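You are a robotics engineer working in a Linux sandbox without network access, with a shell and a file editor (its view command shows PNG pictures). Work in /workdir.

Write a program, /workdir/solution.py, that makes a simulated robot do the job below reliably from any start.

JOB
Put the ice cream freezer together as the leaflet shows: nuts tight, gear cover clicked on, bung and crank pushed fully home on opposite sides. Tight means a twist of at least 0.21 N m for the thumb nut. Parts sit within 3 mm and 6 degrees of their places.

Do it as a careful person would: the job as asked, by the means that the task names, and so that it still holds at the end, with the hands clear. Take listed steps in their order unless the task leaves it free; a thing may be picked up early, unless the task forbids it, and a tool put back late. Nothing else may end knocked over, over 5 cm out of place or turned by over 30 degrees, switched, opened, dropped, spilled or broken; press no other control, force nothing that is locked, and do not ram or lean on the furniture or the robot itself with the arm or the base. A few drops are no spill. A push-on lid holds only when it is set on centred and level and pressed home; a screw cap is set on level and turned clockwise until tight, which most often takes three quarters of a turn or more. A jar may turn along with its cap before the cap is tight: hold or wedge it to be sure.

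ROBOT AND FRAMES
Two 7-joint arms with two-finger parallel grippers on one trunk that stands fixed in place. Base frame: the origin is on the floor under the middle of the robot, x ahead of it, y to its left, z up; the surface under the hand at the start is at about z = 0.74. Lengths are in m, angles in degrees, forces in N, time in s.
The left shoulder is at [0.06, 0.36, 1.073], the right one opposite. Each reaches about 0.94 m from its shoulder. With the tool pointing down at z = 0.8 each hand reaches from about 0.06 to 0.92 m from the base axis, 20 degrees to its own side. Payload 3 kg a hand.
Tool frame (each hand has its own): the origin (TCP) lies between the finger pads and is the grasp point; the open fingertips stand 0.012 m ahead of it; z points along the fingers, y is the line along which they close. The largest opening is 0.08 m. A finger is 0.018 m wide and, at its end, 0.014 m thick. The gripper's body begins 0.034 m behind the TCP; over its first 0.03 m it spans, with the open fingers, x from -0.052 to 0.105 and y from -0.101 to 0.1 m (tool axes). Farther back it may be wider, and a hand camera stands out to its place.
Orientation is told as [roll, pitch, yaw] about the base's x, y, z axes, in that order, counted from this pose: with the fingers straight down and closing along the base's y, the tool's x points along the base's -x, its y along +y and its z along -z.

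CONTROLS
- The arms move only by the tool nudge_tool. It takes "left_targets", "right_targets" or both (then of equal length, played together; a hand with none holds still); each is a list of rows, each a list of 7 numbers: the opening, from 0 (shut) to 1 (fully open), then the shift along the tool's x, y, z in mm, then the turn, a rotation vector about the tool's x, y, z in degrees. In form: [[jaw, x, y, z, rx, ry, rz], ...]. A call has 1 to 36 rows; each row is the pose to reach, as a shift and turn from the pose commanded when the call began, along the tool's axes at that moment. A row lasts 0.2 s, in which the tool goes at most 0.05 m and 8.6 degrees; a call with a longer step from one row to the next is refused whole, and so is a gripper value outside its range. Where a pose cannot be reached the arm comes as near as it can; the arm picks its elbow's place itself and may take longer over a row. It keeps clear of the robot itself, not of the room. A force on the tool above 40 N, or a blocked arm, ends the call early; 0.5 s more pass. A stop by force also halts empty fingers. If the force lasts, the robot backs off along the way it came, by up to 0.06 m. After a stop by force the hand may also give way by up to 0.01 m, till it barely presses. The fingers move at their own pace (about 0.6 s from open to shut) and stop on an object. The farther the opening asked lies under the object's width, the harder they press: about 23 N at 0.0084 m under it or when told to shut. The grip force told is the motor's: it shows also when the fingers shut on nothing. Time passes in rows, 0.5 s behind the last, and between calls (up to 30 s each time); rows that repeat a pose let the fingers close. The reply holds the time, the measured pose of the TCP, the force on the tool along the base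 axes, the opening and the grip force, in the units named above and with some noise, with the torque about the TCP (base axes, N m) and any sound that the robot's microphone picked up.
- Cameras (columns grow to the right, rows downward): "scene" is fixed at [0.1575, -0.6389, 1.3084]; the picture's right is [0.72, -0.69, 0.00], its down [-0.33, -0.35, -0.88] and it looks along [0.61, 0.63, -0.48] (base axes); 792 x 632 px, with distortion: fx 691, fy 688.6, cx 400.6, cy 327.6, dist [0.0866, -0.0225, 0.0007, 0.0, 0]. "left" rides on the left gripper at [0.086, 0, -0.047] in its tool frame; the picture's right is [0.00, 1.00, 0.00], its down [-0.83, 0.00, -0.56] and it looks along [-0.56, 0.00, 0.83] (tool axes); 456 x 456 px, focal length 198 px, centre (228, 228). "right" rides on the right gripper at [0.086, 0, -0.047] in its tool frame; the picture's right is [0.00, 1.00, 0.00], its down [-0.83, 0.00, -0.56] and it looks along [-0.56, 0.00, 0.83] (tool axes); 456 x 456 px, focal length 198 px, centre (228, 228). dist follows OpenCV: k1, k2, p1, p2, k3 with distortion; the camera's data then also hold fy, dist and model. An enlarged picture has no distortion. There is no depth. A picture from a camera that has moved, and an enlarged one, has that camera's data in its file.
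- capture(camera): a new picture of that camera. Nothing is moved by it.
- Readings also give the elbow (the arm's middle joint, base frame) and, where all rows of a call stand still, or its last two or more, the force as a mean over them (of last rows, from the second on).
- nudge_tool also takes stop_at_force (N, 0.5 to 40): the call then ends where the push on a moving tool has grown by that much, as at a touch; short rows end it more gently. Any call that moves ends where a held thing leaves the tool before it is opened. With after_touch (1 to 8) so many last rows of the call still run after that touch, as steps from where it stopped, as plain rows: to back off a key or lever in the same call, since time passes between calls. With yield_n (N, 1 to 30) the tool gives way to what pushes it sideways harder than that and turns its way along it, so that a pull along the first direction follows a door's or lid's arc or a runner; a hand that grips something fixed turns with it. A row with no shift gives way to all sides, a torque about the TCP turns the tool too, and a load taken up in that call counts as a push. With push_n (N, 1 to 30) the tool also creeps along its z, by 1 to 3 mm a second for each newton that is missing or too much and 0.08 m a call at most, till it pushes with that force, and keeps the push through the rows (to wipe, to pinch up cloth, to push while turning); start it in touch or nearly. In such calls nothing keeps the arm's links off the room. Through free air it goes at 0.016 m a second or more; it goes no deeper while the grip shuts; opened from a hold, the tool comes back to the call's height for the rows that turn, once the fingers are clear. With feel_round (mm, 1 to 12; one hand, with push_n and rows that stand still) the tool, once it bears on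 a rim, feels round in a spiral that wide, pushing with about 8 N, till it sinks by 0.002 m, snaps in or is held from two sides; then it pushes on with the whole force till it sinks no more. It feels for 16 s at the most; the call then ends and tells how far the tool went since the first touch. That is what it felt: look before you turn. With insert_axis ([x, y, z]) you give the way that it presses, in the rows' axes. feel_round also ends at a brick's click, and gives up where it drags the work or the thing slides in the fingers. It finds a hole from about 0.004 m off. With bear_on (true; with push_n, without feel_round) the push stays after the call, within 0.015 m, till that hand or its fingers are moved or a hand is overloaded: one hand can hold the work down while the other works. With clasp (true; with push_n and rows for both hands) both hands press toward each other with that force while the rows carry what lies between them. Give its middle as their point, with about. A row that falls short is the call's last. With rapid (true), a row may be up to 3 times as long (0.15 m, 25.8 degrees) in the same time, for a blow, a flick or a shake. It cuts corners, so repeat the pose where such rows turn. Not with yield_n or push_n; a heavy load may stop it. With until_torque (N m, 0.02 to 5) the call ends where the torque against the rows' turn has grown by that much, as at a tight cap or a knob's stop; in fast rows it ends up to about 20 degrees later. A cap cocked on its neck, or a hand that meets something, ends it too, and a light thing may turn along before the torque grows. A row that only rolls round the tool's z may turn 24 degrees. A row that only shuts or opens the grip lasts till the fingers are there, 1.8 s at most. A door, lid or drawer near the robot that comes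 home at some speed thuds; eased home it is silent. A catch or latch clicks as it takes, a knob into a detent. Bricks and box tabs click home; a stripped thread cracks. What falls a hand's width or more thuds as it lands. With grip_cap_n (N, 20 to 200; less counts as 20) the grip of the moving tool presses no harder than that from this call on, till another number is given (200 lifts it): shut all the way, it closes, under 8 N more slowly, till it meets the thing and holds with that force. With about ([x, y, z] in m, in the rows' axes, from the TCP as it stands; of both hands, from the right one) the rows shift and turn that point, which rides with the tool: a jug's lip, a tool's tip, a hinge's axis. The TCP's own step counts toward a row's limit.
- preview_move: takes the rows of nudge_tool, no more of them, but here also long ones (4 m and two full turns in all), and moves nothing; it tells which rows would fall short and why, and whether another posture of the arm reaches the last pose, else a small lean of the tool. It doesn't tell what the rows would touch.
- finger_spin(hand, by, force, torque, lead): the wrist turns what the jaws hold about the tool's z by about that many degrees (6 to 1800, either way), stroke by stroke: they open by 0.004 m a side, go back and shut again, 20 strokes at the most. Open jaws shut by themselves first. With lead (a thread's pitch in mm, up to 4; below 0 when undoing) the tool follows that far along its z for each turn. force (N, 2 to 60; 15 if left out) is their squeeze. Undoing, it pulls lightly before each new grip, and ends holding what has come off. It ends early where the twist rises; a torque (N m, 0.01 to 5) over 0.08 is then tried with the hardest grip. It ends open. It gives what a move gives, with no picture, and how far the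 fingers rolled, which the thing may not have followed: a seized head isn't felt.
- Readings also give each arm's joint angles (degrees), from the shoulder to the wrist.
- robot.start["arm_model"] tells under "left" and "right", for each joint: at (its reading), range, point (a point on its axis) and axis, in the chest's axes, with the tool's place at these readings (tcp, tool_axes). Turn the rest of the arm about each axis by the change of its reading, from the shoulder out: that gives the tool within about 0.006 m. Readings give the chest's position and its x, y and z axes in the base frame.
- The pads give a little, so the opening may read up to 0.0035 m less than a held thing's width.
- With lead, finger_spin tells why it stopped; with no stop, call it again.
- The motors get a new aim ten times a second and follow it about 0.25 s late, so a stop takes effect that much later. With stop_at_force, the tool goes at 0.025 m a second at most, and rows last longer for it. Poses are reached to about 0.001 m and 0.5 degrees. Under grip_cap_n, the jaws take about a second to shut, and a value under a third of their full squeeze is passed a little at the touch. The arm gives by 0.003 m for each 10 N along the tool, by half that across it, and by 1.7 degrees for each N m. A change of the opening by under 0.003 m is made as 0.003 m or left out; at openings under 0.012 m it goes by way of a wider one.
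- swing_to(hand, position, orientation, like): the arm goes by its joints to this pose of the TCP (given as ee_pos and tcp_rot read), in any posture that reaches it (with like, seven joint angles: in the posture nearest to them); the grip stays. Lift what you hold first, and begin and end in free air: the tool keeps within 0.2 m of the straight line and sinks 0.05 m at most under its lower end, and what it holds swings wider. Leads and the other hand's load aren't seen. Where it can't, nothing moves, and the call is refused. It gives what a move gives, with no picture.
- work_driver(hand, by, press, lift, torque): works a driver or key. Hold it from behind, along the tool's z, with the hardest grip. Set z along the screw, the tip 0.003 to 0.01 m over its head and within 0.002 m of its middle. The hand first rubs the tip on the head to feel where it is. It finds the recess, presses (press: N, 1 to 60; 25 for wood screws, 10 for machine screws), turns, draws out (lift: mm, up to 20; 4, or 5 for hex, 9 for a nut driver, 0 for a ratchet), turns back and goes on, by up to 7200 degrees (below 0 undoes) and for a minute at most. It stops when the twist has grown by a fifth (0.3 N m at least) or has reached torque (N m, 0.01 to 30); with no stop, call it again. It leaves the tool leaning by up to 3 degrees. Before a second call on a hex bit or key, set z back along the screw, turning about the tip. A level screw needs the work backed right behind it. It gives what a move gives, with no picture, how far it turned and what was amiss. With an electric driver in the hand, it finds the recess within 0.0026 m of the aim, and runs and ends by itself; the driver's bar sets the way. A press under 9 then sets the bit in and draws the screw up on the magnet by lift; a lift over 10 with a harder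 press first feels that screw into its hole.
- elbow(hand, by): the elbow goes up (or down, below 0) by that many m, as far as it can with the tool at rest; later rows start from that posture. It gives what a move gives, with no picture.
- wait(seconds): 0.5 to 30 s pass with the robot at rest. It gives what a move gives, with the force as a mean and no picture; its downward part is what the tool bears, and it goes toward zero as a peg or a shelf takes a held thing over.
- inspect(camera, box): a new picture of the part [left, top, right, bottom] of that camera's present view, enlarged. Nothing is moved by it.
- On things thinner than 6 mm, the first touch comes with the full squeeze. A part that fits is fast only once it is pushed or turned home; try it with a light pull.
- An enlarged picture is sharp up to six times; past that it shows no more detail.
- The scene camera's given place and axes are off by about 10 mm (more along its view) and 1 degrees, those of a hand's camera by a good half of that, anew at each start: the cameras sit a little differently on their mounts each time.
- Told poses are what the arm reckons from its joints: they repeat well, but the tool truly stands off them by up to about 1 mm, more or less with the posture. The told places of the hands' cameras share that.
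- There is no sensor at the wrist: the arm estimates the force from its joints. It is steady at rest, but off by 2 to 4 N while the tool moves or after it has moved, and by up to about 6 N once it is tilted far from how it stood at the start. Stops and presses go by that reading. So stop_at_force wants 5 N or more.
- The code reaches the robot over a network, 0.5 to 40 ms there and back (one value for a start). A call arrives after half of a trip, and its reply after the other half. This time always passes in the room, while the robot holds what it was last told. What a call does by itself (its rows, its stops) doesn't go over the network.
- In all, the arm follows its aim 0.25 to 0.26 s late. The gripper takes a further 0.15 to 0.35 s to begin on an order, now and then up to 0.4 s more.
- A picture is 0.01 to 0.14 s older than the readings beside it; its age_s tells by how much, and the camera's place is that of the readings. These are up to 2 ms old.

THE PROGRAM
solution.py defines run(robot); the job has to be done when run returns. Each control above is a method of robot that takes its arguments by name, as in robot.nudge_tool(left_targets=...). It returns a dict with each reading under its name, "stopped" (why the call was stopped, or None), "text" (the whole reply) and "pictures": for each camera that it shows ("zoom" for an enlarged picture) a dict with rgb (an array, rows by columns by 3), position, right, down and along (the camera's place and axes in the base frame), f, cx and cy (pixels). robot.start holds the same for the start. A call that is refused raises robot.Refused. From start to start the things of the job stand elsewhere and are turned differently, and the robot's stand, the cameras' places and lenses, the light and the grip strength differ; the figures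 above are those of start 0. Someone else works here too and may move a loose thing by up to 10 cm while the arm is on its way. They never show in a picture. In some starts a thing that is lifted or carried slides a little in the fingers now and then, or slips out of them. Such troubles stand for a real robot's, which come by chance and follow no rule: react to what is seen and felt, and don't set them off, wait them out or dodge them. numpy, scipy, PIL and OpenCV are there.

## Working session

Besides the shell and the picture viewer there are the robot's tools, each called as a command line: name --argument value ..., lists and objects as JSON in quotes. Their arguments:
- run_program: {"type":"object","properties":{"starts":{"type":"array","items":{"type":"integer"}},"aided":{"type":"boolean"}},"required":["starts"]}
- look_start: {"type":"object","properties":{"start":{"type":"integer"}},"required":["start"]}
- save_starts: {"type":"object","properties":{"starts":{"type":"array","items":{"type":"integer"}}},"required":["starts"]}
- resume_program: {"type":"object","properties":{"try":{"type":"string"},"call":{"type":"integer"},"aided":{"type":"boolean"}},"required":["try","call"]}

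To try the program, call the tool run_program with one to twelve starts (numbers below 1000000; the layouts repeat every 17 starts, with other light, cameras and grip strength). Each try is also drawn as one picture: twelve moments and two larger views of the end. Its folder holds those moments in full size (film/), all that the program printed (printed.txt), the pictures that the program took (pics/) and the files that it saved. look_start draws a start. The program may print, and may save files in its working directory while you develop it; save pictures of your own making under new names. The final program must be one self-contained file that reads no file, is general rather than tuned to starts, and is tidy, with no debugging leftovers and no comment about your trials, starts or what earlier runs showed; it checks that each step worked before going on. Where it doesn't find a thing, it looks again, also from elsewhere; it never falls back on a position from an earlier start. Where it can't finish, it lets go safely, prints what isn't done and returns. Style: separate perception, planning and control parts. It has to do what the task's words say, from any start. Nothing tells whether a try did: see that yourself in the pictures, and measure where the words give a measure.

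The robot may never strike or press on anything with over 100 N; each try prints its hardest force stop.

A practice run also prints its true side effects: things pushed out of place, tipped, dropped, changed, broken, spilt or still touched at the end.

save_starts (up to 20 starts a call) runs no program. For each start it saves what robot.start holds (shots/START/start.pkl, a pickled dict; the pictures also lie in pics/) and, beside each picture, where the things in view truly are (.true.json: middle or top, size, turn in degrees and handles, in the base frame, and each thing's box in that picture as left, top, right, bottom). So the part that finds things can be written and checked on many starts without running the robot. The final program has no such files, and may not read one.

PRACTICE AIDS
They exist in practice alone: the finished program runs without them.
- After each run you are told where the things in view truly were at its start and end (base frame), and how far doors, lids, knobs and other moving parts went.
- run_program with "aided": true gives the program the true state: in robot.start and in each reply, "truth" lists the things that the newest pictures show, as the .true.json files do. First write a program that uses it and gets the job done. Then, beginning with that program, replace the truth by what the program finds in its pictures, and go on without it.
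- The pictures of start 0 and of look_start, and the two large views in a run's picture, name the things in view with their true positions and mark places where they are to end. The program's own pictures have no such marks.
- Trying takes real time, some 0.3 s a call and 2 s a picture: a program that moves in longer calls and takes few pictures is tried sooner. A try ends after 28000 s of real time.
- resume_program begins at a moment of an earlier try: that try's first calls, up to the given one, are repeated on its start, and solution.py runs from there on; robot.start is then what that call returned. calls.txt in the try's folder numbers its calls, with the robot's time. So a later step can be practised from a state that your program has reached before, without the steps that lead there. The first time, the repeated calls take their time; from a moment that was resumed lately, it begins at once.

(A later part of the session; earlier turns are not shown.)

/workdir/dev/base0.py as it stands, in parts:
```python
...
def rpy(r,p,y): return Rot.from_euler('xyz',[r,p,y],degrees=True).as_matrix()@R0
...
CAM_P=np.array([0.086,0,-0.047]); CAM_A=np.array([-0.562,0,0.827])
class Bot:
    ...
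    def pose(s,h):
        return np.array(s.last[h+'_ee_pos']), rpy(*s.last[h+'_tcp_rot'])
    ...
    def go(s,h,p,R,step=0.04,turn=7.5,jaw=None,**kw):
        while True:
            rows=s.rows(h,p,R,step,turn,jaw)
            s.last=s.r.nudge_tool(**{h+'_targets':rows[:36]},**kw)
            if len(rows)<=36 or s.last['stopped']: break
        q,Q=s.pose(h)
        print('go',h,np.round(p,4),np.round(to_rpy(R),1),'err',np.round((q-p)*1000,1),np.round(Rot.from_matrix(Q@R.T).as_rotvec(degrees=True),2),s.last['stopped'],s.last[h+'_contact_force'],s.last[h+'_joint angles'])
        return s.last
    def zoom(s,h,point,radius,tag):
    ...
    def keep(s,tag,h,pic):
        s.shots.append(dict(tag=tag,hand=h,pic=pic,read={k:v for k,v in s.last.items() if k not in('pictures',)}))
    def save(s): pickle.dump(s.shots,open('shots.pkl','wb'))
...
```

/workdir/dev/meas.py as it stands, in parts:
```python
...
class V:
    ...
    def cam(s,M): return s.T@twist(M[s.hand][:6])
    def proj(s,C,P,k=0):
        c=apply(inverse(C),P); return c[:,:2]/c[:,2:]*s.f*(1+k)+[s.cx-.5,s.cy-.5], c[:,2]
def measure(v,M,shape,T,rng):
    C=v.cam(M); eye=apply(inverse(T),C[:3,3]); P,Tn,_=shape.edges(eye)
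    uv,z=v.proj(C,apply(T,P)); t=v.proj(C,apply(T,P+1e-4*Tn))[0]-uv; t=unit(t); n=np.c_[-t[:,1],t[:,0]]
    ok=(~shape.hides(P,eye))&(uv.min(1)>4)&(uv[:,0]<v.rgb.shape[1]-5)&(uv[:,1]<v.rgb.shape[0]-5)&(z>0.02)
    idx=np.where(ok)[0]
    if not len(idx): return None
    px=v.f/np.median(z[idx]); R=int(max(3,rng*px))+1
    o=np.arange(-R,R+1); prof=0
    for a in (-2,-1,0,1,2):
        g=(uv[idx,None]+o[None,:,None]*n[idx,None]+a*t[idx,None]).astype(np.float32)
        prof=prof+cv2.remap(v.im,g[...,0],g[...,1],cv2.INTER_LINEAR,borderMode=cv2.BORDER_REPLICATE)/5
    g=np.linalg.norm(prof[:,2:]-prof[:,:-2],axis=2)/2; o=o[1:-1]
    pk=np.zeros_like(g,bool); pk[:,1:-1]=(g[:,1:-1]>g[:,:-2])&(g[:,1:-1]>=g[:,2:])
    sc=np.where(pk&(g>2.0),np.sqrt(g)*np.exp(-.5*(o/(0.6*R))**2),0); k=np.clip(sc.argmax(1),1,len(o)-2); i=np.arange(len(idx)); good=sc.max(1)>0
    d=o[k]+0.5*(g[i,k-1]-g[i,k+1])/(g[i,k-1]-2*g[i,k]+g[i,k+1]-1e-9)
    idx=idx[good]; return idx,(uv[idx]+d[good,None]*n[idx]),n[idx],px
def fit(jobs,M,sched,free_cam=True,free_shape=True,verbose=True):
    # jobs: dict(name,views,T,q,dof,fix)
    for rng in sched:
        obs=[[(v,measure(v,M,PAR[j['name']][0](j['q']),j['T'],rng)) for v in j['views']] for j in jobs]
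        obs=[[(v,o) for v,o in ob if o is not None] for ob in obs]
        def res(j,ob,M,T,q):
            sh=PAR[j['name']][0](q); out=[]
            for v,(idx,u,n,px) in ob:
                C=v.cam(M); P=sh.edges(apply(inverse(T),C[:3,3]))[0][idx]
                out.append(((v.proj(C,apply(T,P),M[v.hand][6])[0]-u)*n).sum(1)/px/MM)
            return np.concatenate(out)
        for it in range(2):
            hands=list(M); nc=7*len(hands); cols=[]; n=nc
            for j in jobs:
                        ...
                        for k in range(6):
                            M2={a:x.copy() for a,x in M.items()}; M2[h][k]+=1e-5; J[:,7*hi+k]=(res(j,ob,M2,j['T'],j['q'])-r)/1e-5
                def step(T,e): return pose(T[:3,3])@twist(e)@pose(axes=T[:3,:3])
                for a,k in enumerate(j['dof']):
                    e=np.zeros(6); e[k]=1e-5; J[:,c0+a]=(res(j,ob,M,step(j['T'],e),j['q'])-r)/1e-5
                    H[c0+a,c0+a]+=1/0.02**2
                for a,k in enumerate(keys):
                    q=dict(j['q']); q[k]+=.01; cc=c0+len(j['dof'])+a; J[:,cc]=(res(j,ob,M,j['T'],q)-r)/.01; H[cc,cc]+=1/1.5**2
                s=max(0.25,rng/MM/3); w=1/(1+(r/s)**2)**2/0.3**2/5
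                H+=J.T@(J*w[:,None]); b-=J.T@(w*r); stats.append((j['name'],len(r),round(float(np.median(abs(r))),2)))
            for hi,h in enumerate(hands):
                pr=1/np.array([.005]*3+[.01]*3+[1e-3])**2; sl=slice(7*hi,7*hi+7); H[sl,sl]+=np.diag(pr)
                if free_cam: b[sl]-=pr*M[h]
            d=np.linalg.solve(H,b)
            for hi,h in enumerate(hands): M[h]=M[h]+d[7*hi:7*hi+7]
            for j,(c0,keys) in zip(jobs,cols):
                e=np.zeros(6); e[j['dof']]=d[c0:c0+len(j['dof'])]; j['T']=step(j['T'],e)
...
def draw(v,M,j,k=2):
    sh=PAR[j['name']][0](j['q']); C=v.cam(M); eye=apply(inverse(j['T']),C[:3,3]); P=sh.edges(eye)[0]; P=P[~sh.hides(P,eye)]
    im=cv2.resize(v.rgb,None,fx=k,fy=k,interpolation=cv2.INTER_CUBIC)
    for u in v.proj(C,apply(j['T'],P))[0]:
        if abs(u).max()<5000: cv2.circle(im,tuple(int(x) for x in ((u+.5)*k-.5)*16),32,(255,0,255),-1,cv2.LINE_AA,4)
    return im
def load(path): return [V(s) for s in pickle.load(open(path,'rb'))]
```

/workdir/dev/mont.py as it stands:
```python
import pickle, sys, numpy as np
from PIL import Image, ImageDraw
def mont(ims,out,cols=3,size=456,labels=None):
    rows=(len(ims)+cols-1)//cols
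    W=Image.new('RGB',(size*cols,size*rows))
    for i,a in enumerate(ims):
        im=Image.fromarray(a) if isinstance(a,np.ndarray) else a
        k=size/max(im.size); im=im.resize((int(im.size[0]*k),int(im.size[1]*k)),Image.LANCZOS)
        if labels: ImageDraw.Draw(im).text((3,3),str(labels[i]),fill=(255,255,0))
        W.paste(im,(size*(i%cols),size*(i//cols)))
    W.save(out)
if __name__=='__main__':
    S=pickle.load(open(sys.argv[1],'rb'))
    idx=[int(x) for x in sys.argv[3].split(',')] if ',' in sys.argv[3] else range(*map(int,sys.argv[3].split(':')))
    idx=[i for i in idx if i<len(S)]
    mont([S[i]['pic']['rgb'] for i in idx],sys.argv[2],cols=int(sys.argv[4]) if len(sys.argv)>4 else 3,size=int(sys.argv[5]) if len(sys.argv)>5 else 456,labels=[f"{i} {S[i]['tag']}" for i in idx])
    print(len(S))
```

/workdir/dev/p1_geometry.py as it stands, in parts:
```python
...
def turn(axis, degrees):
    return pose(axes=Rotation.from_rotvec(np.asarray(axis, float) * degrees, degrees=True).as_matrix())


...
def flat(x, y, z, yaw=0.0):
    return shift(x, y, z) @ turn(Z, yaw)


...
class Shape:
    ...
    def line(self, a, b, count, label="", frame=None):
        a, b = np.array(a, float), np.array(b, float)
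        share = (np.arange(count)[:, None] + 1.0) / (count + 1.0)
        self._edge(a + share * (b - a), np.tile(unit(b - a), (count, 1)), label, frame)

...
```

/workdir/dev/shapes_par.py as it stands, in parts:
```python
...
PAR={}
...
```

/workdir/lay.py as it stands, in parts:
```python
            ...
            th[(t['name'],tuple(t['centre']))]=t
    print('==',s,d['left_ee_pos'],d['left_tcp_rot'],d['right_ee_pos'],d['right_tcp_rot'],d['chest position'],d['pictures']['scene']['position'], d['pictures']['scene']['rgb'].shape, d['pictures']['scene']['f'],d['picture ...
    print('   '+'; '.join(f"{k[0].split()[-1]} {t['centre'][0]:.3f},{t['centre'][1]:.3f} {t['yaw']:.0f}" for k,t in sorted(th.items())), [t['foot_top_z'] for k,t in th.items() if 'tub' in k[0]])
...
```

View /workdir/pics/m1.png

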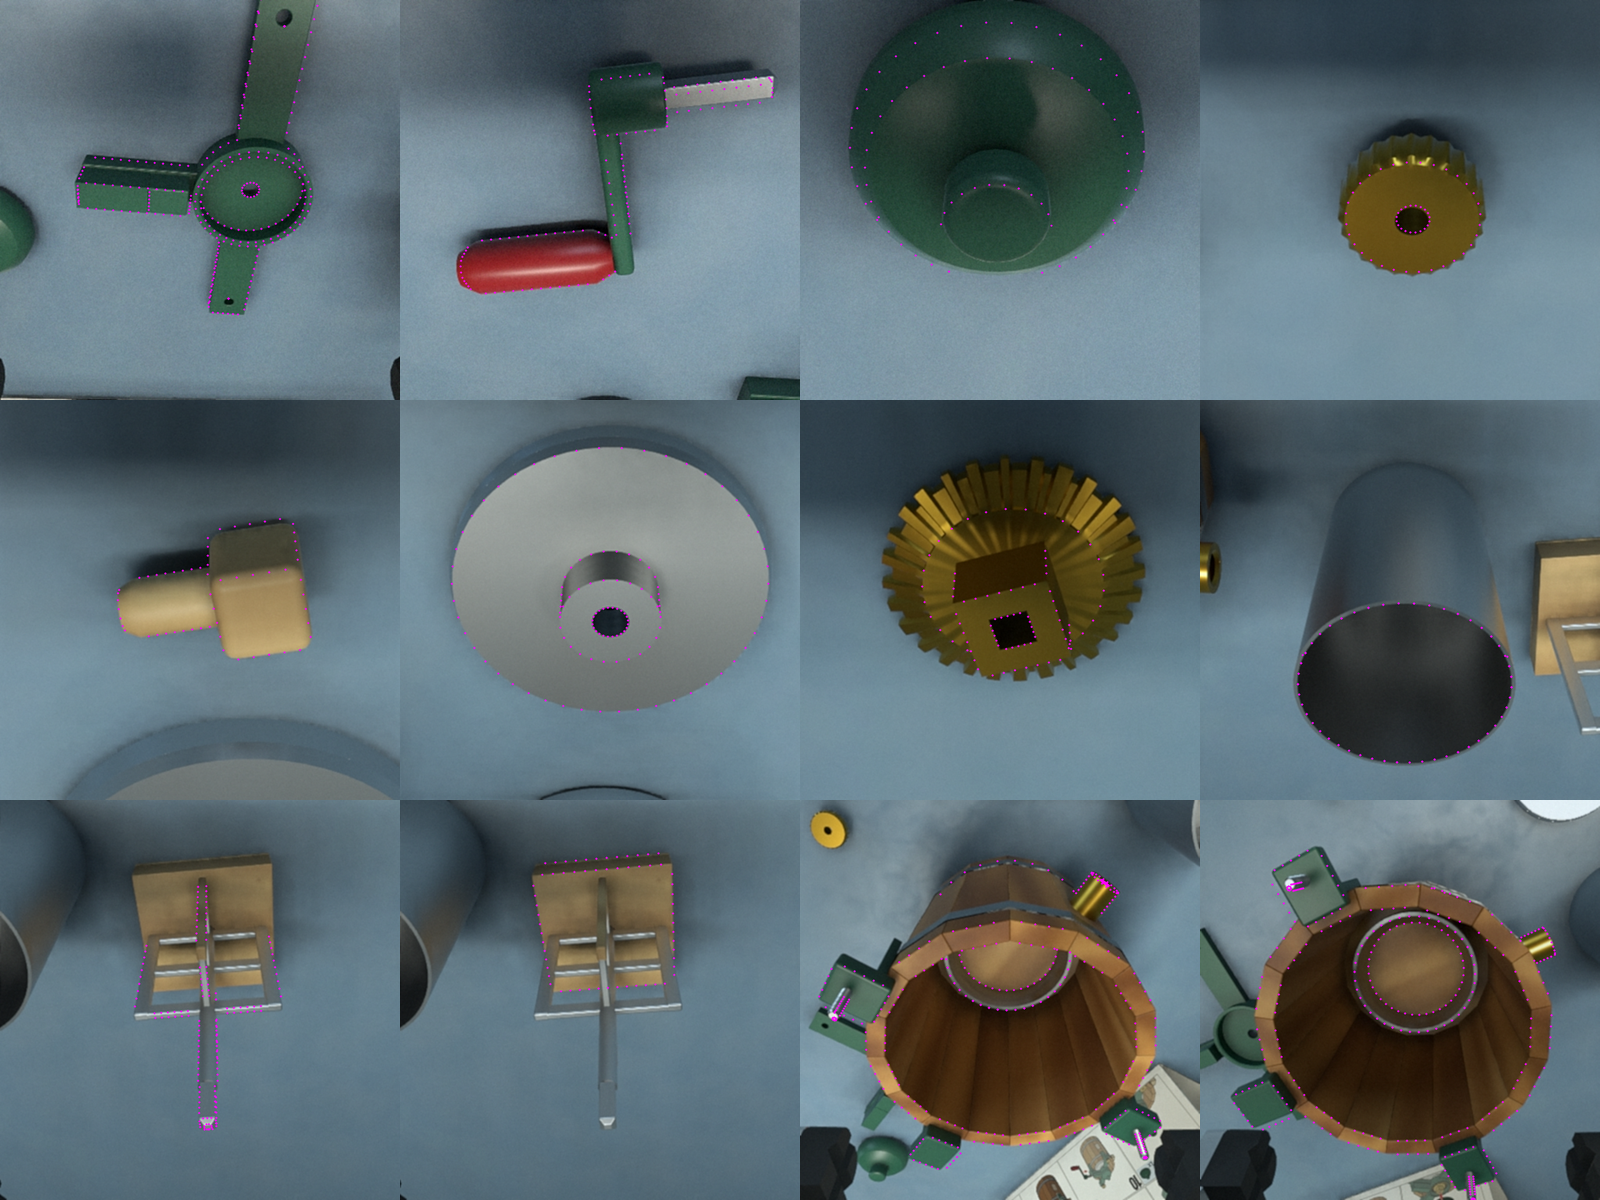

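```bash
cd /workdir/dev; cat > m2.py <<'EOF'
from meas import *
VS=load('../runs/004_start0/shots.pkl')
M,J0=pickle.load(open('m1.pkl','rb')); M['right']=np.array([0,0,-.004,0,0,0,0.])
def job(n,T,dof,tag=None,fix=(),**q): return dict(name=n,views=[v for v in VS if v.tag==(tag or n)],T=T,q=dict(PAR[n][1],**q),dof=dof,fix=fix)
J=[job('frame',flat(.7531,-.0865,.74,-95),[0,1,5],fix=['hs','L'],hh=23,hf=8,t=9,ri=33,ws=9.3,x0=40,x1=65,Ls=108),job('crank',flat(.557,-.251,.752,-83)@turn(X,90),[0,1,5],fix=['rh','rg'],a=4,x0=19,x1=25),job('cover',flat(.789,-.2715,.74),[0,1],fix=['r'],h0=10,h1=19,r1=33,hk=41,rk=12.5)]
fit(J,M,[.004,.003],free_shape=False)
fit(J,M,[.003,.003,.002,.002,.002,.0015,.001,.001,.001])
t=J0[-1]; t['views']=[v for v in VS if v.tag in('tub',)]+[VS[38],VS[40]]; t['q'].update(rs=3,rq=6.5,rr=57,rr2=54.5,ys=104)
fit([t],M,[.002,.002,.0015,.001,.001],free_cam=False)
ims=[draw(J[0]['views'][i],M,J[0]) for i in (3,4,5,6)]+[draw(J[1]['views'][i],M,J[1]) for i in (0,1)]+[draw(J[2]['views'][1],M,J[2])]+[draw(t['views'][i],M,t) for i in (1,5,7,8,9)]
mont(ims,'../pics/m1.png',4,400)
pickle.dump(M,open('M0.pkl','wb'))
EOF
time python3 m2.py
```

```text
[('frame', 1104, 0.92), ('crank', 345, 1.02), ('cover', 210, 1.14)]
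{'left': (array([0., 0., 0.]), array([0., 0., 0.])), 'right': (array([-1.88, -0.11, -4.45]), array([-0.22,  0.37,  1.61]))}
frame [ 0.7543 -0.0867  0.74  ] -95.98 {'rh': 5.5, 'ro': 37.0, 'ri': 33.0, 'ri2': 33.5, 'hh': 23.0, 'hf': 8.0, 'w': 14.0, 't': 9.0, 'L': 118.0, 'rs': 4.0, 'ys': 104.0, 'ws': 9.3, 'hs': 31.0, 'Ls': 108.0, 'wb': 11.0, 'x0': 40.0, 'x1': 65.0, 'a': 5.0, 'zc': 21.0}
crank [ 0.558  -0.2507  0.752 ] -84.16 {'a': 4.0, 'L': 38.0, 'rh': 12.0, 'lh': 26.0, 'd': 72.0, 'rg': 12.0, 'x0': 19.0, 'x1': 25.0, 'wa': 7.0, 'la': 78.0, 're': 7.0, 'g0': 34.0, 'g1': 88.0, 'g2': 96.0}
cover [ 0.7894 -0.2716  0.74  ] 0.0 {'r': 37.5, 'h0': 10.0, 'r1': 33.0, 'h1': 19.0, 'rk': 12.5, 'hk': 41.0}
[('frame', 886, 0.28), ('crank', 244, 0.15), ('cover', 129, 0.27)]
{'left': (array([0., 0., 0.]), array([0., 0., 0.])), 'right': (array([-0.57,  2.33, -4.09]), array([0.14, 0.04, 0.38]))}
frame [ 0.753  -0.0879  0.74  ] -95.74 {'rh': 5.62, 'ro': 36.6, 'ri': 32.24, 'ri2': 33.26, 'hh': 21.84, 'hf': 8.48, 'w': 14.05, 't': 7.87, 'L': 118.0, 'rs': 3.31, 'ys': 103.76, 'ws': 9.33, 'hs': 31.0, 'Ls': 107.8, 'wb': 8.39, 'x0': 38.53, 'x1': 63.49, 'a': 2.57, 'zc': 18.17}
crank [ 0.5583 -0.2517  0.752 ] -83.27 {'a': 4.61, 'L': 38.32, 'rh': 12.0, 'lh': 26.81, 'd': 72.47, 'rg': 12.0, 'x0': 18.14, 'x1': 25.21, 'wa': 6.31, 'la': 78.0, 're': 9.54, 'g0': 30.34, 'g1': 88.04, 'g2': 94.53}
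cover [ 0.7901 -0.272   0.74  ] 0.0 {'r': 37.5, 'h0': 8.62, 'r1': 32.72, 'h1': 16.67, 'rk': 12.24, 'hk': 41.96}
[('tub', 920, 0.38)]
{'left': (array([0., 0., 0.]), array([0., 0., 0.])), 'right': (array([-0.57,  2.33, -4.09]), array([0.14, 0.04, 0.38]))}
tub [0.7733 0.1043 0.74  ] -92.25 {'h': 163.86, 'ro': 92.06, 'ri': 80.63, 'rb': 79.4, 'hl': 175.64, 'wl': 14.93, 'x0': 84.1, 'x1': 115.94, 'x2': 116.43, 'ys': 103.76, 'rs': 2.9, 'hs': 199.0, 'zp': 106.78, 'rp': 9.85, 'rq': 8.45, 'xp': 110.22, 'rr': 57.06, 'rr2': 55.32, 'hr': 34.14, 'rf': 47.4, 'hf': 11.72}
real	0m6.338s
user	0m7.673s
sys	0m0.243s
```

View /workdir/pics/m1.png

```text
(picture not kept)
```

```bash
cd /workdir/dev; python3 - <<'EOF'
s=open('meas.py').read()
s=s.replace("def measure(v,M,shape,T,rng):","def measure(v,M,shape,T,rng,search=0):")
s=s.replace("R=int(max(3,rng*px))+1\n","R=int(max(3,rng*px))+1; r0=R; S=int(search*px); R+=int(S*1.42)\n")
s=s.replace("""    sc=np.where(pk&(g>2.0),np.sqrt(g)*np.exp(-.5*(o/(0.6*R))**2),0);""","""    c=np.zeros(len(idx))
    if S:
        st=max(1,S//20); a=np.arange(-S,S+1,st); sh=np.array(np.meshgrid(a,a)).reshape(2,-1).T
        from scipy.ndimage import maximum_filter1d
        gg=maximum_filter1d(np.minimum(g,12)**.7,int(max(1,0.7*MM*px))*2+1,axis=1)
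        k=np.clip(np.round(sh@n[idx].T-o[0]).astype(int),0,len(o)-1); best=sh[gg[np.arange(len(idx))[None],k].sum(1).argmax()]; c=n[idx]@best
    sc=np.where(pk&(g>2.0)&(abs(o[None]-c[:,None])<r0),np.sqrt(g)*np.exp(-.5*((o[None]-c[:,None])/(0.6*r0))**2),0);""")
s=s.replace("""    for rng in sched:
        obs=[[(v,measure(v,M,PAR[j['name']][0](j['q']),j['T'],rng))""","""    for rng in sched:
        search=0
        if isinstance(rng,tuple): search,rng=rng
        obs=[[(v,measure(v,M,PAR[j['name']][0](j['q']),j['T'],rng,search))""")
s=s.replace("s=max(0.25,rng/MM/3);","s=max(0.25,rng/MM/3,search/MM/2*(it==0),search/MM/5);")
open('meas.py','w').write(s)
s=open('m2.py').read()
s=s.replace("fit(J,M,[.004,.003],free_shape=False)","fit(J,M,[(.012,.002),(.006,.002),.002],free_shape=False)")
s=s.replace("[.003,.003,.002,.002,.002,.0015,.001,.001,.001]","[.002,.002,.002,.0015,.001,.001,.001]")
s=s.replace("M['right']=np.array([0,0,-.004,0,0,0,0.])","M['right']=np.zeros(7); ML=M['left'].copy()")
s=s.replace("fit([t],M,[.002","M['left']=ML; t['dof']=[0,1,2,3,4,5]; t['q']=dict(PAR['tub'][1],zp=107,x0=84); fit([t],M,[(.008,.002),.002],free_cam=False,free_shape=False); t['dof']=[0,1,5]; print(t['T'])\nfit([t],M,[.002")
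open('m2.py','w').write(s)
EOF
time python3 m2.py
```

```text
[('frame', 1453, 0.43), ('crank', 371, 0.44), ('cover', 270, 0.58)]
{'left': (array([0., 0., 0.]), array([0., 0., 0.])), 'right': (array([0.99, 5.66, 5.58]), array([-0.25, -0.05,  0.3 ]))}
frame [ 0.754  -0.0878  0.74  ] -95.52 {'rh': 5.5, 'ro': 37.0, 'ri': 33.0, 'ri2': 33.5, 'hh': 23.0, 'hf': 8.0, 'w': 14.0, 't': 9.0, 'L': 118.0, 'rs': 4.0, 'ys': 104.0, 'ws': 9.3, 'hs': 31.0, 'Ls': 108.0, 'wb': 11.0, 'x0': 40.0, 'x1': 65.0, 'a': 5.0, 'zc': 21.0}
crank [ 0.5601 -0.2519  0.752 ] -82.93 {'a': 4.0, 'L': 38.0, 'rh': 12.0, 'lh': 26.0, 'd': 72.0, 'rg': 12.0, 'x0': 19.0, 'x1': 25.0, 'wa': 7.0, 'la': 78.0, 're': 7.0, 'g0': 34.0, 'g1': 88.0, 'g2': 96.0}
cover [ 0.7891 -0.2719  0.74  ] 0.0 {'r': 37.5, 'h0': 10.0, 'r1': 33.0, 'h1': 19.0, 'rk': 12.5, 'hk': 41.0}
[('frame', 1544, 0.16), ('crank', 364, 0.2), ('cover', 207, 0.24)]
{'left': (array([0., 0., 0.]), array([0., 0., 0.])), 'right': (array([0.15, 7.26, 4.05]), array([-0.  ,  0.14,  0.09]))}
frame [ 0.7543 -0.0874  0.74  ] -95.32 {'rh': 5.81, 'ro': 38.03, 'ri': 33.79, 'ri2': 33.65, 'hh': 21.25, 'hf': 9.6, 'w': 14.25, 't': 9.59, 'L': 118.0, 'rs': 3.54, 'ys': 106.37, 'ws': 9.22, 'hs': 31.0, 'Ls': 108.77, 'wb': 11.17, 'x0': 41.33, 'x1': 65.59, 'a': 6.06, 'zc': 22.88}
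crank [ 0.56   -0.2523  0.752 ] -83.19 {'a': 3.87, 'L': 39.57, 'rh': 12.0, 'lh': 26.43, 'd': 74.18, 'rg': 12.0, 'x0': 19.21, 'x1': 24.95, 'wa': 7.42, 'la': 78.0, 're': 8.92, 'g0': 35.93, 'g1': 88.78, 'g2': 95.65}
cover [ 0.7892 -0.2722  0.74  ] 0.0 {'r': 37.5, 'h0': 13.5, 'r1': 32.92, 'h1': 19.45, 'rk': 12.13, 'hk': 39.96}
[('tub', 1538, 0.39)]
{'left': (array([-1.55,  0.14, -8.5 ]), array([-0.23, -0.25, -0.48])), 'right': (array([0.15, 7.26, 4.05]), array([-0.  ,  0.14,  0.09]))}
tub [0.773  0.1046 0.7398] -92.22 {'h': 165.0, 'ro': 92.0, 'ri': 80.0, 'rb': 80.0, 'hl': 176.0, 'wl': 15.0, 'x0': 84.0, 'x1': 116.0, 'x2': 116.0, 'ys': 104.0, 'rs': 3.0, 'hs': 199.0, 'zp': 107.0, 'rp': 10.0, 'rq': 6.5, 'xp': 110.0, 'rr': 57.0, 'rr2': 54.0, 'hr': 35.0, 'rf': 47.0, 'hf': 12.0}
[[-3.86841562e-02  9.99250735e-01 -1.22673894e-03  7.72998604e-01]
 [-9.99251472e-01 -3.86843446e-02 -1.30219133e-04  1.04611465e-01]
 [-1.77577157e-04  1.22078327e-03  9.99999239e-01  7.39775450e-01]
 [ 0.00000000e+00  0.00000000e+00  0.00000000e+00  1.00000000e+00]]
[('tub', 1584, 0.17)]
{'left': (array([-1.55,  0.14, -8.5 ]), array([-0.23, -0.25, -0.48])), 'right': (array([0.15, 7.26, 4.05]), array([-0.  ,  0.14,  0.09]))}
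tub [0.773  0.1045 0.7398] -92.48 {'h': 164.74, 'ro': 92.07, 'ri': 80.17, 'rb': 80.2, 'hl': 177.32, 'wl': 13.59, 'x0': 84.26, 'x1': 115.79, 'x2': 115.92, 'ys': 103.88, 'rs': 2.73, 'hs': 199.0, 'zp': 106.73, 'rp': 10.34, 'rq': 5.78, 'xp': 110.07, 'rr': 58.4, 'rr2': 54.86, 'hr': 31.77, 'rf': 46.64, 'hf': 14.71}
real	0m6.018s
user	0m8.219s
sys	0m0.384s
```

View /workdir/pics/m1.png

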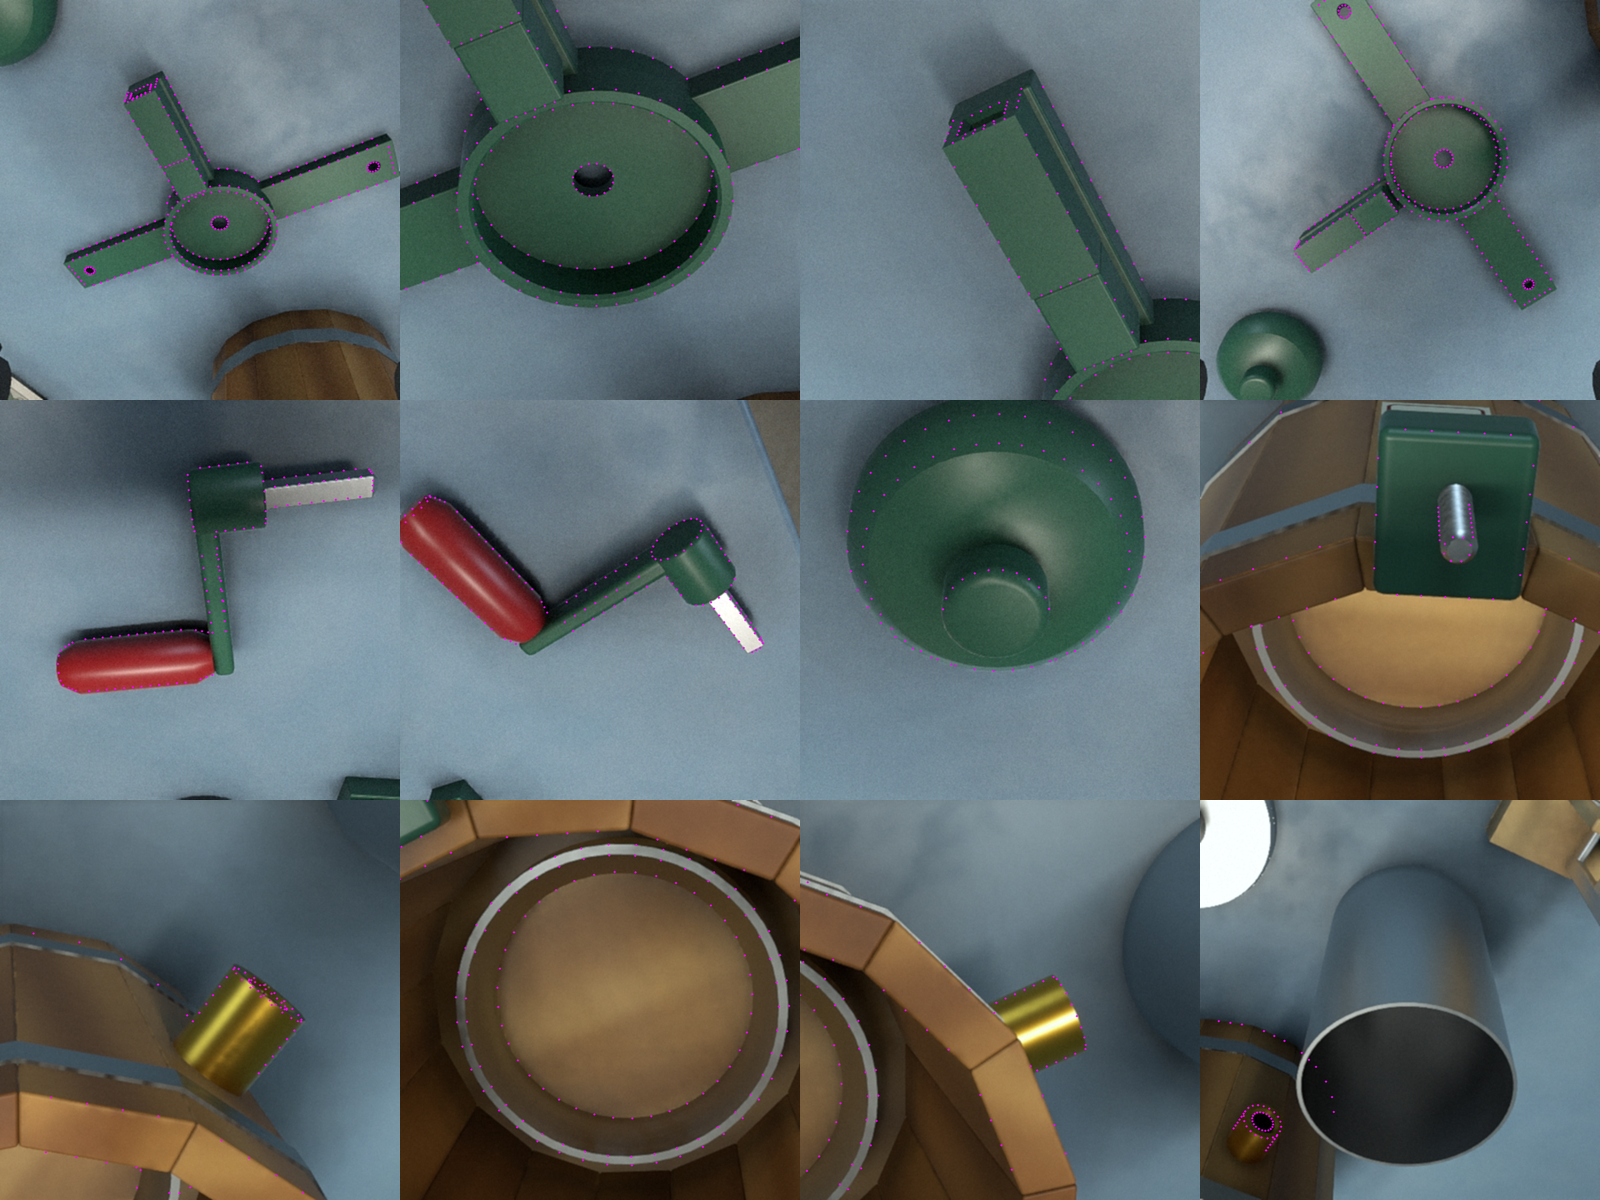

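```bash
cd /workdir/dev; cat > e2.py <<'EOF'
from PIL import Image
def tr(b,n): return [(t['centre'],t['yaw'],t['tilt']) for t in b.last['truth'] if n in t['name']]
def run(robot):
    b=Bot(robot)
    b.go('right',[0.5,-0.35,1.1],rpy(0,0,0))
    b.go('left',[0.55,0.25,1.0],rpy(0,0,0))
    # the right camera looks at the left hand
    for yaw in (0,90):
        b.go('left',[0.55,0.25,1.0],rpy(0,0,yaw))
        R=rpy(0,0,90)@Rot.from_euler('y',-55.8,degrees=True).as_matrix()
        p=np.array([0.55,0.25,1.09])-0.45*(R@CAM_A)-R@CAM_P
        b.go('right',p,R); b.zoom('right',[0.55,0.25,1.11],0.19,'hand'); b.zoom('right',[0.55,0.25,1.02],0.07,'hand')
    b.go('right',[0.5,-0.35,1.1],rpy(0,0,0))
    c=np.array([0.770,0.1055,0]); a=np.radians(86)
    u=np.array([np.cos(a),np.sin(a),0])
    g=c+0.0835*u+[0,0,0.885]
    R=rpy(0,0,-4)
    b.go('left',g+[0,0,0.1],R,jaw=0.6); b.go('left',g,R,step=0.02)
    print(robot.wait(seconds=1)['left_contact_force'])
    b.go('left',g,R,jaw=0); print(b.last['left_finger_gap'],b.last['left_grip_force'],tr(b,'tub'))
    b.go('left',g+[0,0,0.02],R,step=0.004); r=robot.wait(seconds=1); print(r['left_contact_force'],r['left_wrist_torque'],r['left_finger_gap'])
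    a=robot.inspect(camera='scene',box=[220,130,480,400]); b.keep('lift','scene',a['pictures']['zoom']); print([t for t in a['truth'] if 'tub' in t['name']])
    R2=rpy(0,0,-40); a=np.radians(50); g2=np.array([0.70,0.05,0.885])+0.0835*np.array([np.cos(a),np.sin(a),0])
    b.go('left',g2+[0,0,0.02],R2,step=0.01,turn=3); print(b.last['left_finger_gap'])
    b.go('left',g2,R2,step=0.004); b.go('left',g2,R2,jaw=0.6); b.go('left',g2+[0,0,0.12],R2)
    a=robot.inspect(camera='scene',box=[220,130,480,440]); b.keep('lift','scene',a['pictures']['zoom']); print([t for t in a['truth'] if 'tub' in t['name']])
    b.save()
EOF
cat base0.py e2.py > ../solution.py
```

```text
(no output)
```

run_program --starts '[0]' --aided true

```text
start 0: the program ran to its end; ended at 32 s after 23 calls; force stops 0; side effects: none; picture: runs/005_start0/film.png
truly, at the start (base frame, m): wooden freezer tub middle [0.77, 0.102, 0.839], turned -94.0 degrees; cream can middle [0.816, 0.296, 0.81], turned -102.0 degrees; dasher middle [0.861, 0.423, 0.841], turned -85.0 degrees; can lid middle [0.674, 0.299, 0.754], turned -87.0 degrees; gear frame middle [0.75, -0.122, 0.755], turned -95.0 degrees; drive gear middle [0.661, 0.439, 0.751], turned -73.0 degrees; freezer crank middle [0.599, -0.276, 0.752], turned -83.0 degrees; wooden bung middle [0.583, 0.291, 0.75], turned -81.0 degrees; gear cover middle [0.788, -0.272, 0.761], turned 33.0 degrees; thumb nut middle [0.577, 0.187, 0.747], turned 31.0 degrees; thumb nut middle [0.595, 0.122, 0.747], turned -29.0 degrees
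truly, at the end (base frame, m): wooden freezer tub middle [0.699, 0.049, 0.84], turned -130.0 degrees; cream can middle [0.816, 0.296, 0.81], turned -102.0 degrees; dasher middle [0.861, 0.423, 0.841], turned -85.0 degrees; can lid middle [0.674, 0.299, 0.754], turned -87.0 degrees; gear frame middle [0.75, -0.122, 0.755], turned -95.0 degrees; drive gear middle [0.661, 0.439, 0.751], turned -73.0 degrees; freezer crank middle [0.599, -0.276, 0.752], turned -83.0 degrees; wooden bung middle [0.583, 0.291, 0.75], turned -81.0 degrees; gear cover middle [0.788, -0.272, 0.761], turned 33.0 degrees; thumb nut middle [0.577, 0.187, 0.747], turned 31.0 degrees; thumb nut middle [0.595, 0.122, 0.747], turned -29.0 degrees; dasher block middle [0.861, 0.423, 0.751], turned -85.0 degrees
r [ 0.2 -0.1 -0.2] [0. 0. 0.] None [-0.9, 0.0, 0.6] [5.3, -2.6, 7.3, 132.9, 0.4, 49.7, 12.3]
go right [ 0.55   -0.1127  1.1347] [ -0.  -55.8  90. ] err [-0.8  0.7  0.9] [-0.    0.11  0.27] None [-1.1, -2.8, 0.5] [39.8, -7.7, -25.7, 127.1, 61.1, 61.4, -108.5]
dict_keys(['stopped', 'text', '2.71 times; it has an f, cx and cy of its own', 'truth', 'pictures']) 2.71 times; it has an f, cx and cy of its own
go left [0.55 0.25 1.  ] [ 0.  0. 90.] err [ 0.2 -0.1  0. ] [-0.2 -0.1  0.2] None [-1.2, -0.4, -0.5] [3.3, -2.7, 9.3, 133.0, 0.8, 49.5, 102.3]
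go right [ 0.55   -0.1127  1.1347] [ -0.  -55.8  90. ] err [-0.2  0.  -0.1] [ 0.1  -0.34  0.  ] None [-0.4, -2.2, 0.1] [39.8, -7.9, -25.6, 127.4, 61.3, 60.8, -109.0]
go right [ 0.5  -0.35  1.1 ] [0. 0. 0.] err [0.2 0.2 0.5] [ 0.1  0.3 -0.1] None [-3.9, -1.6, 1.3] [4.0, -19.7, -2.5, 135.1, -0.8, 64.8, 2.0]
go left [0.7758 0.1888 0.985 ] [ 0.  0. -4.] err [-0.6  0.4  0.5] [ 0.3  -0.02  0.1 ] None [-1.5, 0.3, 0.0] [2.3, 39.8, 16.0, 74.3, -11.3, 67.4, 15.1]
go left [0.7758 0.1888 0.885 ] [ 0.  0. -4.] err [ 0.4 -0.6 -0.6] [-0.09  0.21 -0.2 ] None [-1.5, 0.0, 2.1] [2.9, 46.7, 14.5, 77.6, -12.3, 57.5, 15.5]
[-1.5, 0.3, 2.0]
go left [0.7758 0.1888 0.885 ] [ 0.  0. -4.] err [ 0.2 -0.3  0.7] [-0.62 -0.26  0.3 ] None [-1.2, 0.5, 3.5] [2.5, 46.1, 14.6, 78.6, -11.9, 56.4, 15.7]
0.0124 22.9 [([0.771, 0.103, 0.84], -94.0, 0)]
go left [0.7758 0.1888 0.905 ] [ 0.  0. -4.] err [ 0.2  0.3 -4.6] [ 1.12  0.22 -0.2 ] None [-1.7, -0.2, -11.6] [3.5, 45.3, 14.0, 77.2, -12.8, 59.4, 15.9]
[-1.7, 0.0, -11.6] [0.42, -0.23, -0.23] 0.0119
[{'name': 'wooden freezer tub', 'centre': [0.77, 0.108, 0.846], 'size': [0.226, 0.232, 0.199], 'yaw': -94.0, 'tilt': 5, 'foot_top_z': [0.737, 0.956]}]
go left [0.7537 0.114  0.905 ] [  0.   0. -40.] err [0.6 0.6 4.5] [-0.1  -0.44  0.4 ] None [1.3, 1.8, -9.5] [4.2, 45.3, 21.1, 78.0, -17.3, 59.4, -11.4]
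0.0132
go left [0.7537 0.114  0.885 ] [  0.   0. -40.] err [ 1.1 -0.2  5.8] [-1.05  0.62 -0.  ] None [3.7, 4.3, 2.6] [2.7, 47.8, 23.1, 77.0, -18.4, 59.1, -11.7]
go left [0.7537 0.114  0.885 ] [  0.   0. -40.] err [-1.9 -0.8 -5.2] [ 0.52 -0.31 -0.2 ] None [-1.2, -0.3, 1.7] [3.6, 47.8, 22.0, 78.6, -20.0, 57.3, -10.3]
go left [0.7537 0.114  1.005 ] [  0.   0. -40.] err [-0.1  0.4 -1.4] [ 0.08 -0.06 -0.2 ] None [0.1, 0.7, -0.4] [3.1, 40.2, 23.8, 72.7, -16.2, 70.3, -12.9]
[{'name': 'wooden freezer tub', 'centre': [0.699, 0.049, 0.84], 'size': [0.226, 0.232, 0.199], 'yaw': -130.0, 'tilt': 0, 'foot_top_z': [0.74, 0.939]}]
```

```bash
cd /workdir/dev; cat > m3.py <<'EOF'
from meas import *
VS=load('../runs/005_start0/shots.pkl'); M=pickle.load(open('M0.pkl','rb')); M['scene']=np.zeros(7)
ims=[]
from base0 import rpy
for i,v in enumerate(VS[:4]):
    T=pose(v.read['left_ee_pos'],rpy(*v.read['left_tcp_rot']))
    # rectify onto the plane y = const through the TCP
    ext=0.17 if i%2==0 else 0.065; n=700; zc=0.11 if i%2==0 else 0.03
    a=np.linspace(-ext,ext,n); gx,gz=np.meshgrid(a,a[::-1]+zc)
    P=T[:3,3]+np.c_[gx.ravel(),0*gx.ravel(),gz.ravel()]
    uv=v.proj(v.cam(M),P)[0].reshape(n,n,2).astype(np.float32)
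    im=cv2.remap(v.rgb,uv[...,0],uv[...,1],cv2.INTER_CUBIC); im=np.clip(im*1.3,0,255).astype(np.uint8)
    st=20 if i%2==0 else 10
    for k in range(-300,301,st):
        x=int((k*MM+ext)/2/ext*(n-1)); y=int((ext-(k*MM-zc))/2/ext*(n-1))
        ov=im.copy(); cv2.line(ov,(x,0),(x,n),(255,255,0),1); cv2.line(ov,(0,y),(n,y),(255,255,0),1); im=cv2.addWeighted(ov,.3,im,.7,0)
        cv2.putText(im,str(k),(x-10,12),0,.35,(255,255,0)); cv2.putText(im,str(k),(0,y),0,.35,(255,255,0))
    ims.append(im)
mont(ims,'../pics/m1.png',2,700)
EOF
python3 m3.py
```

```text
(no output)
```

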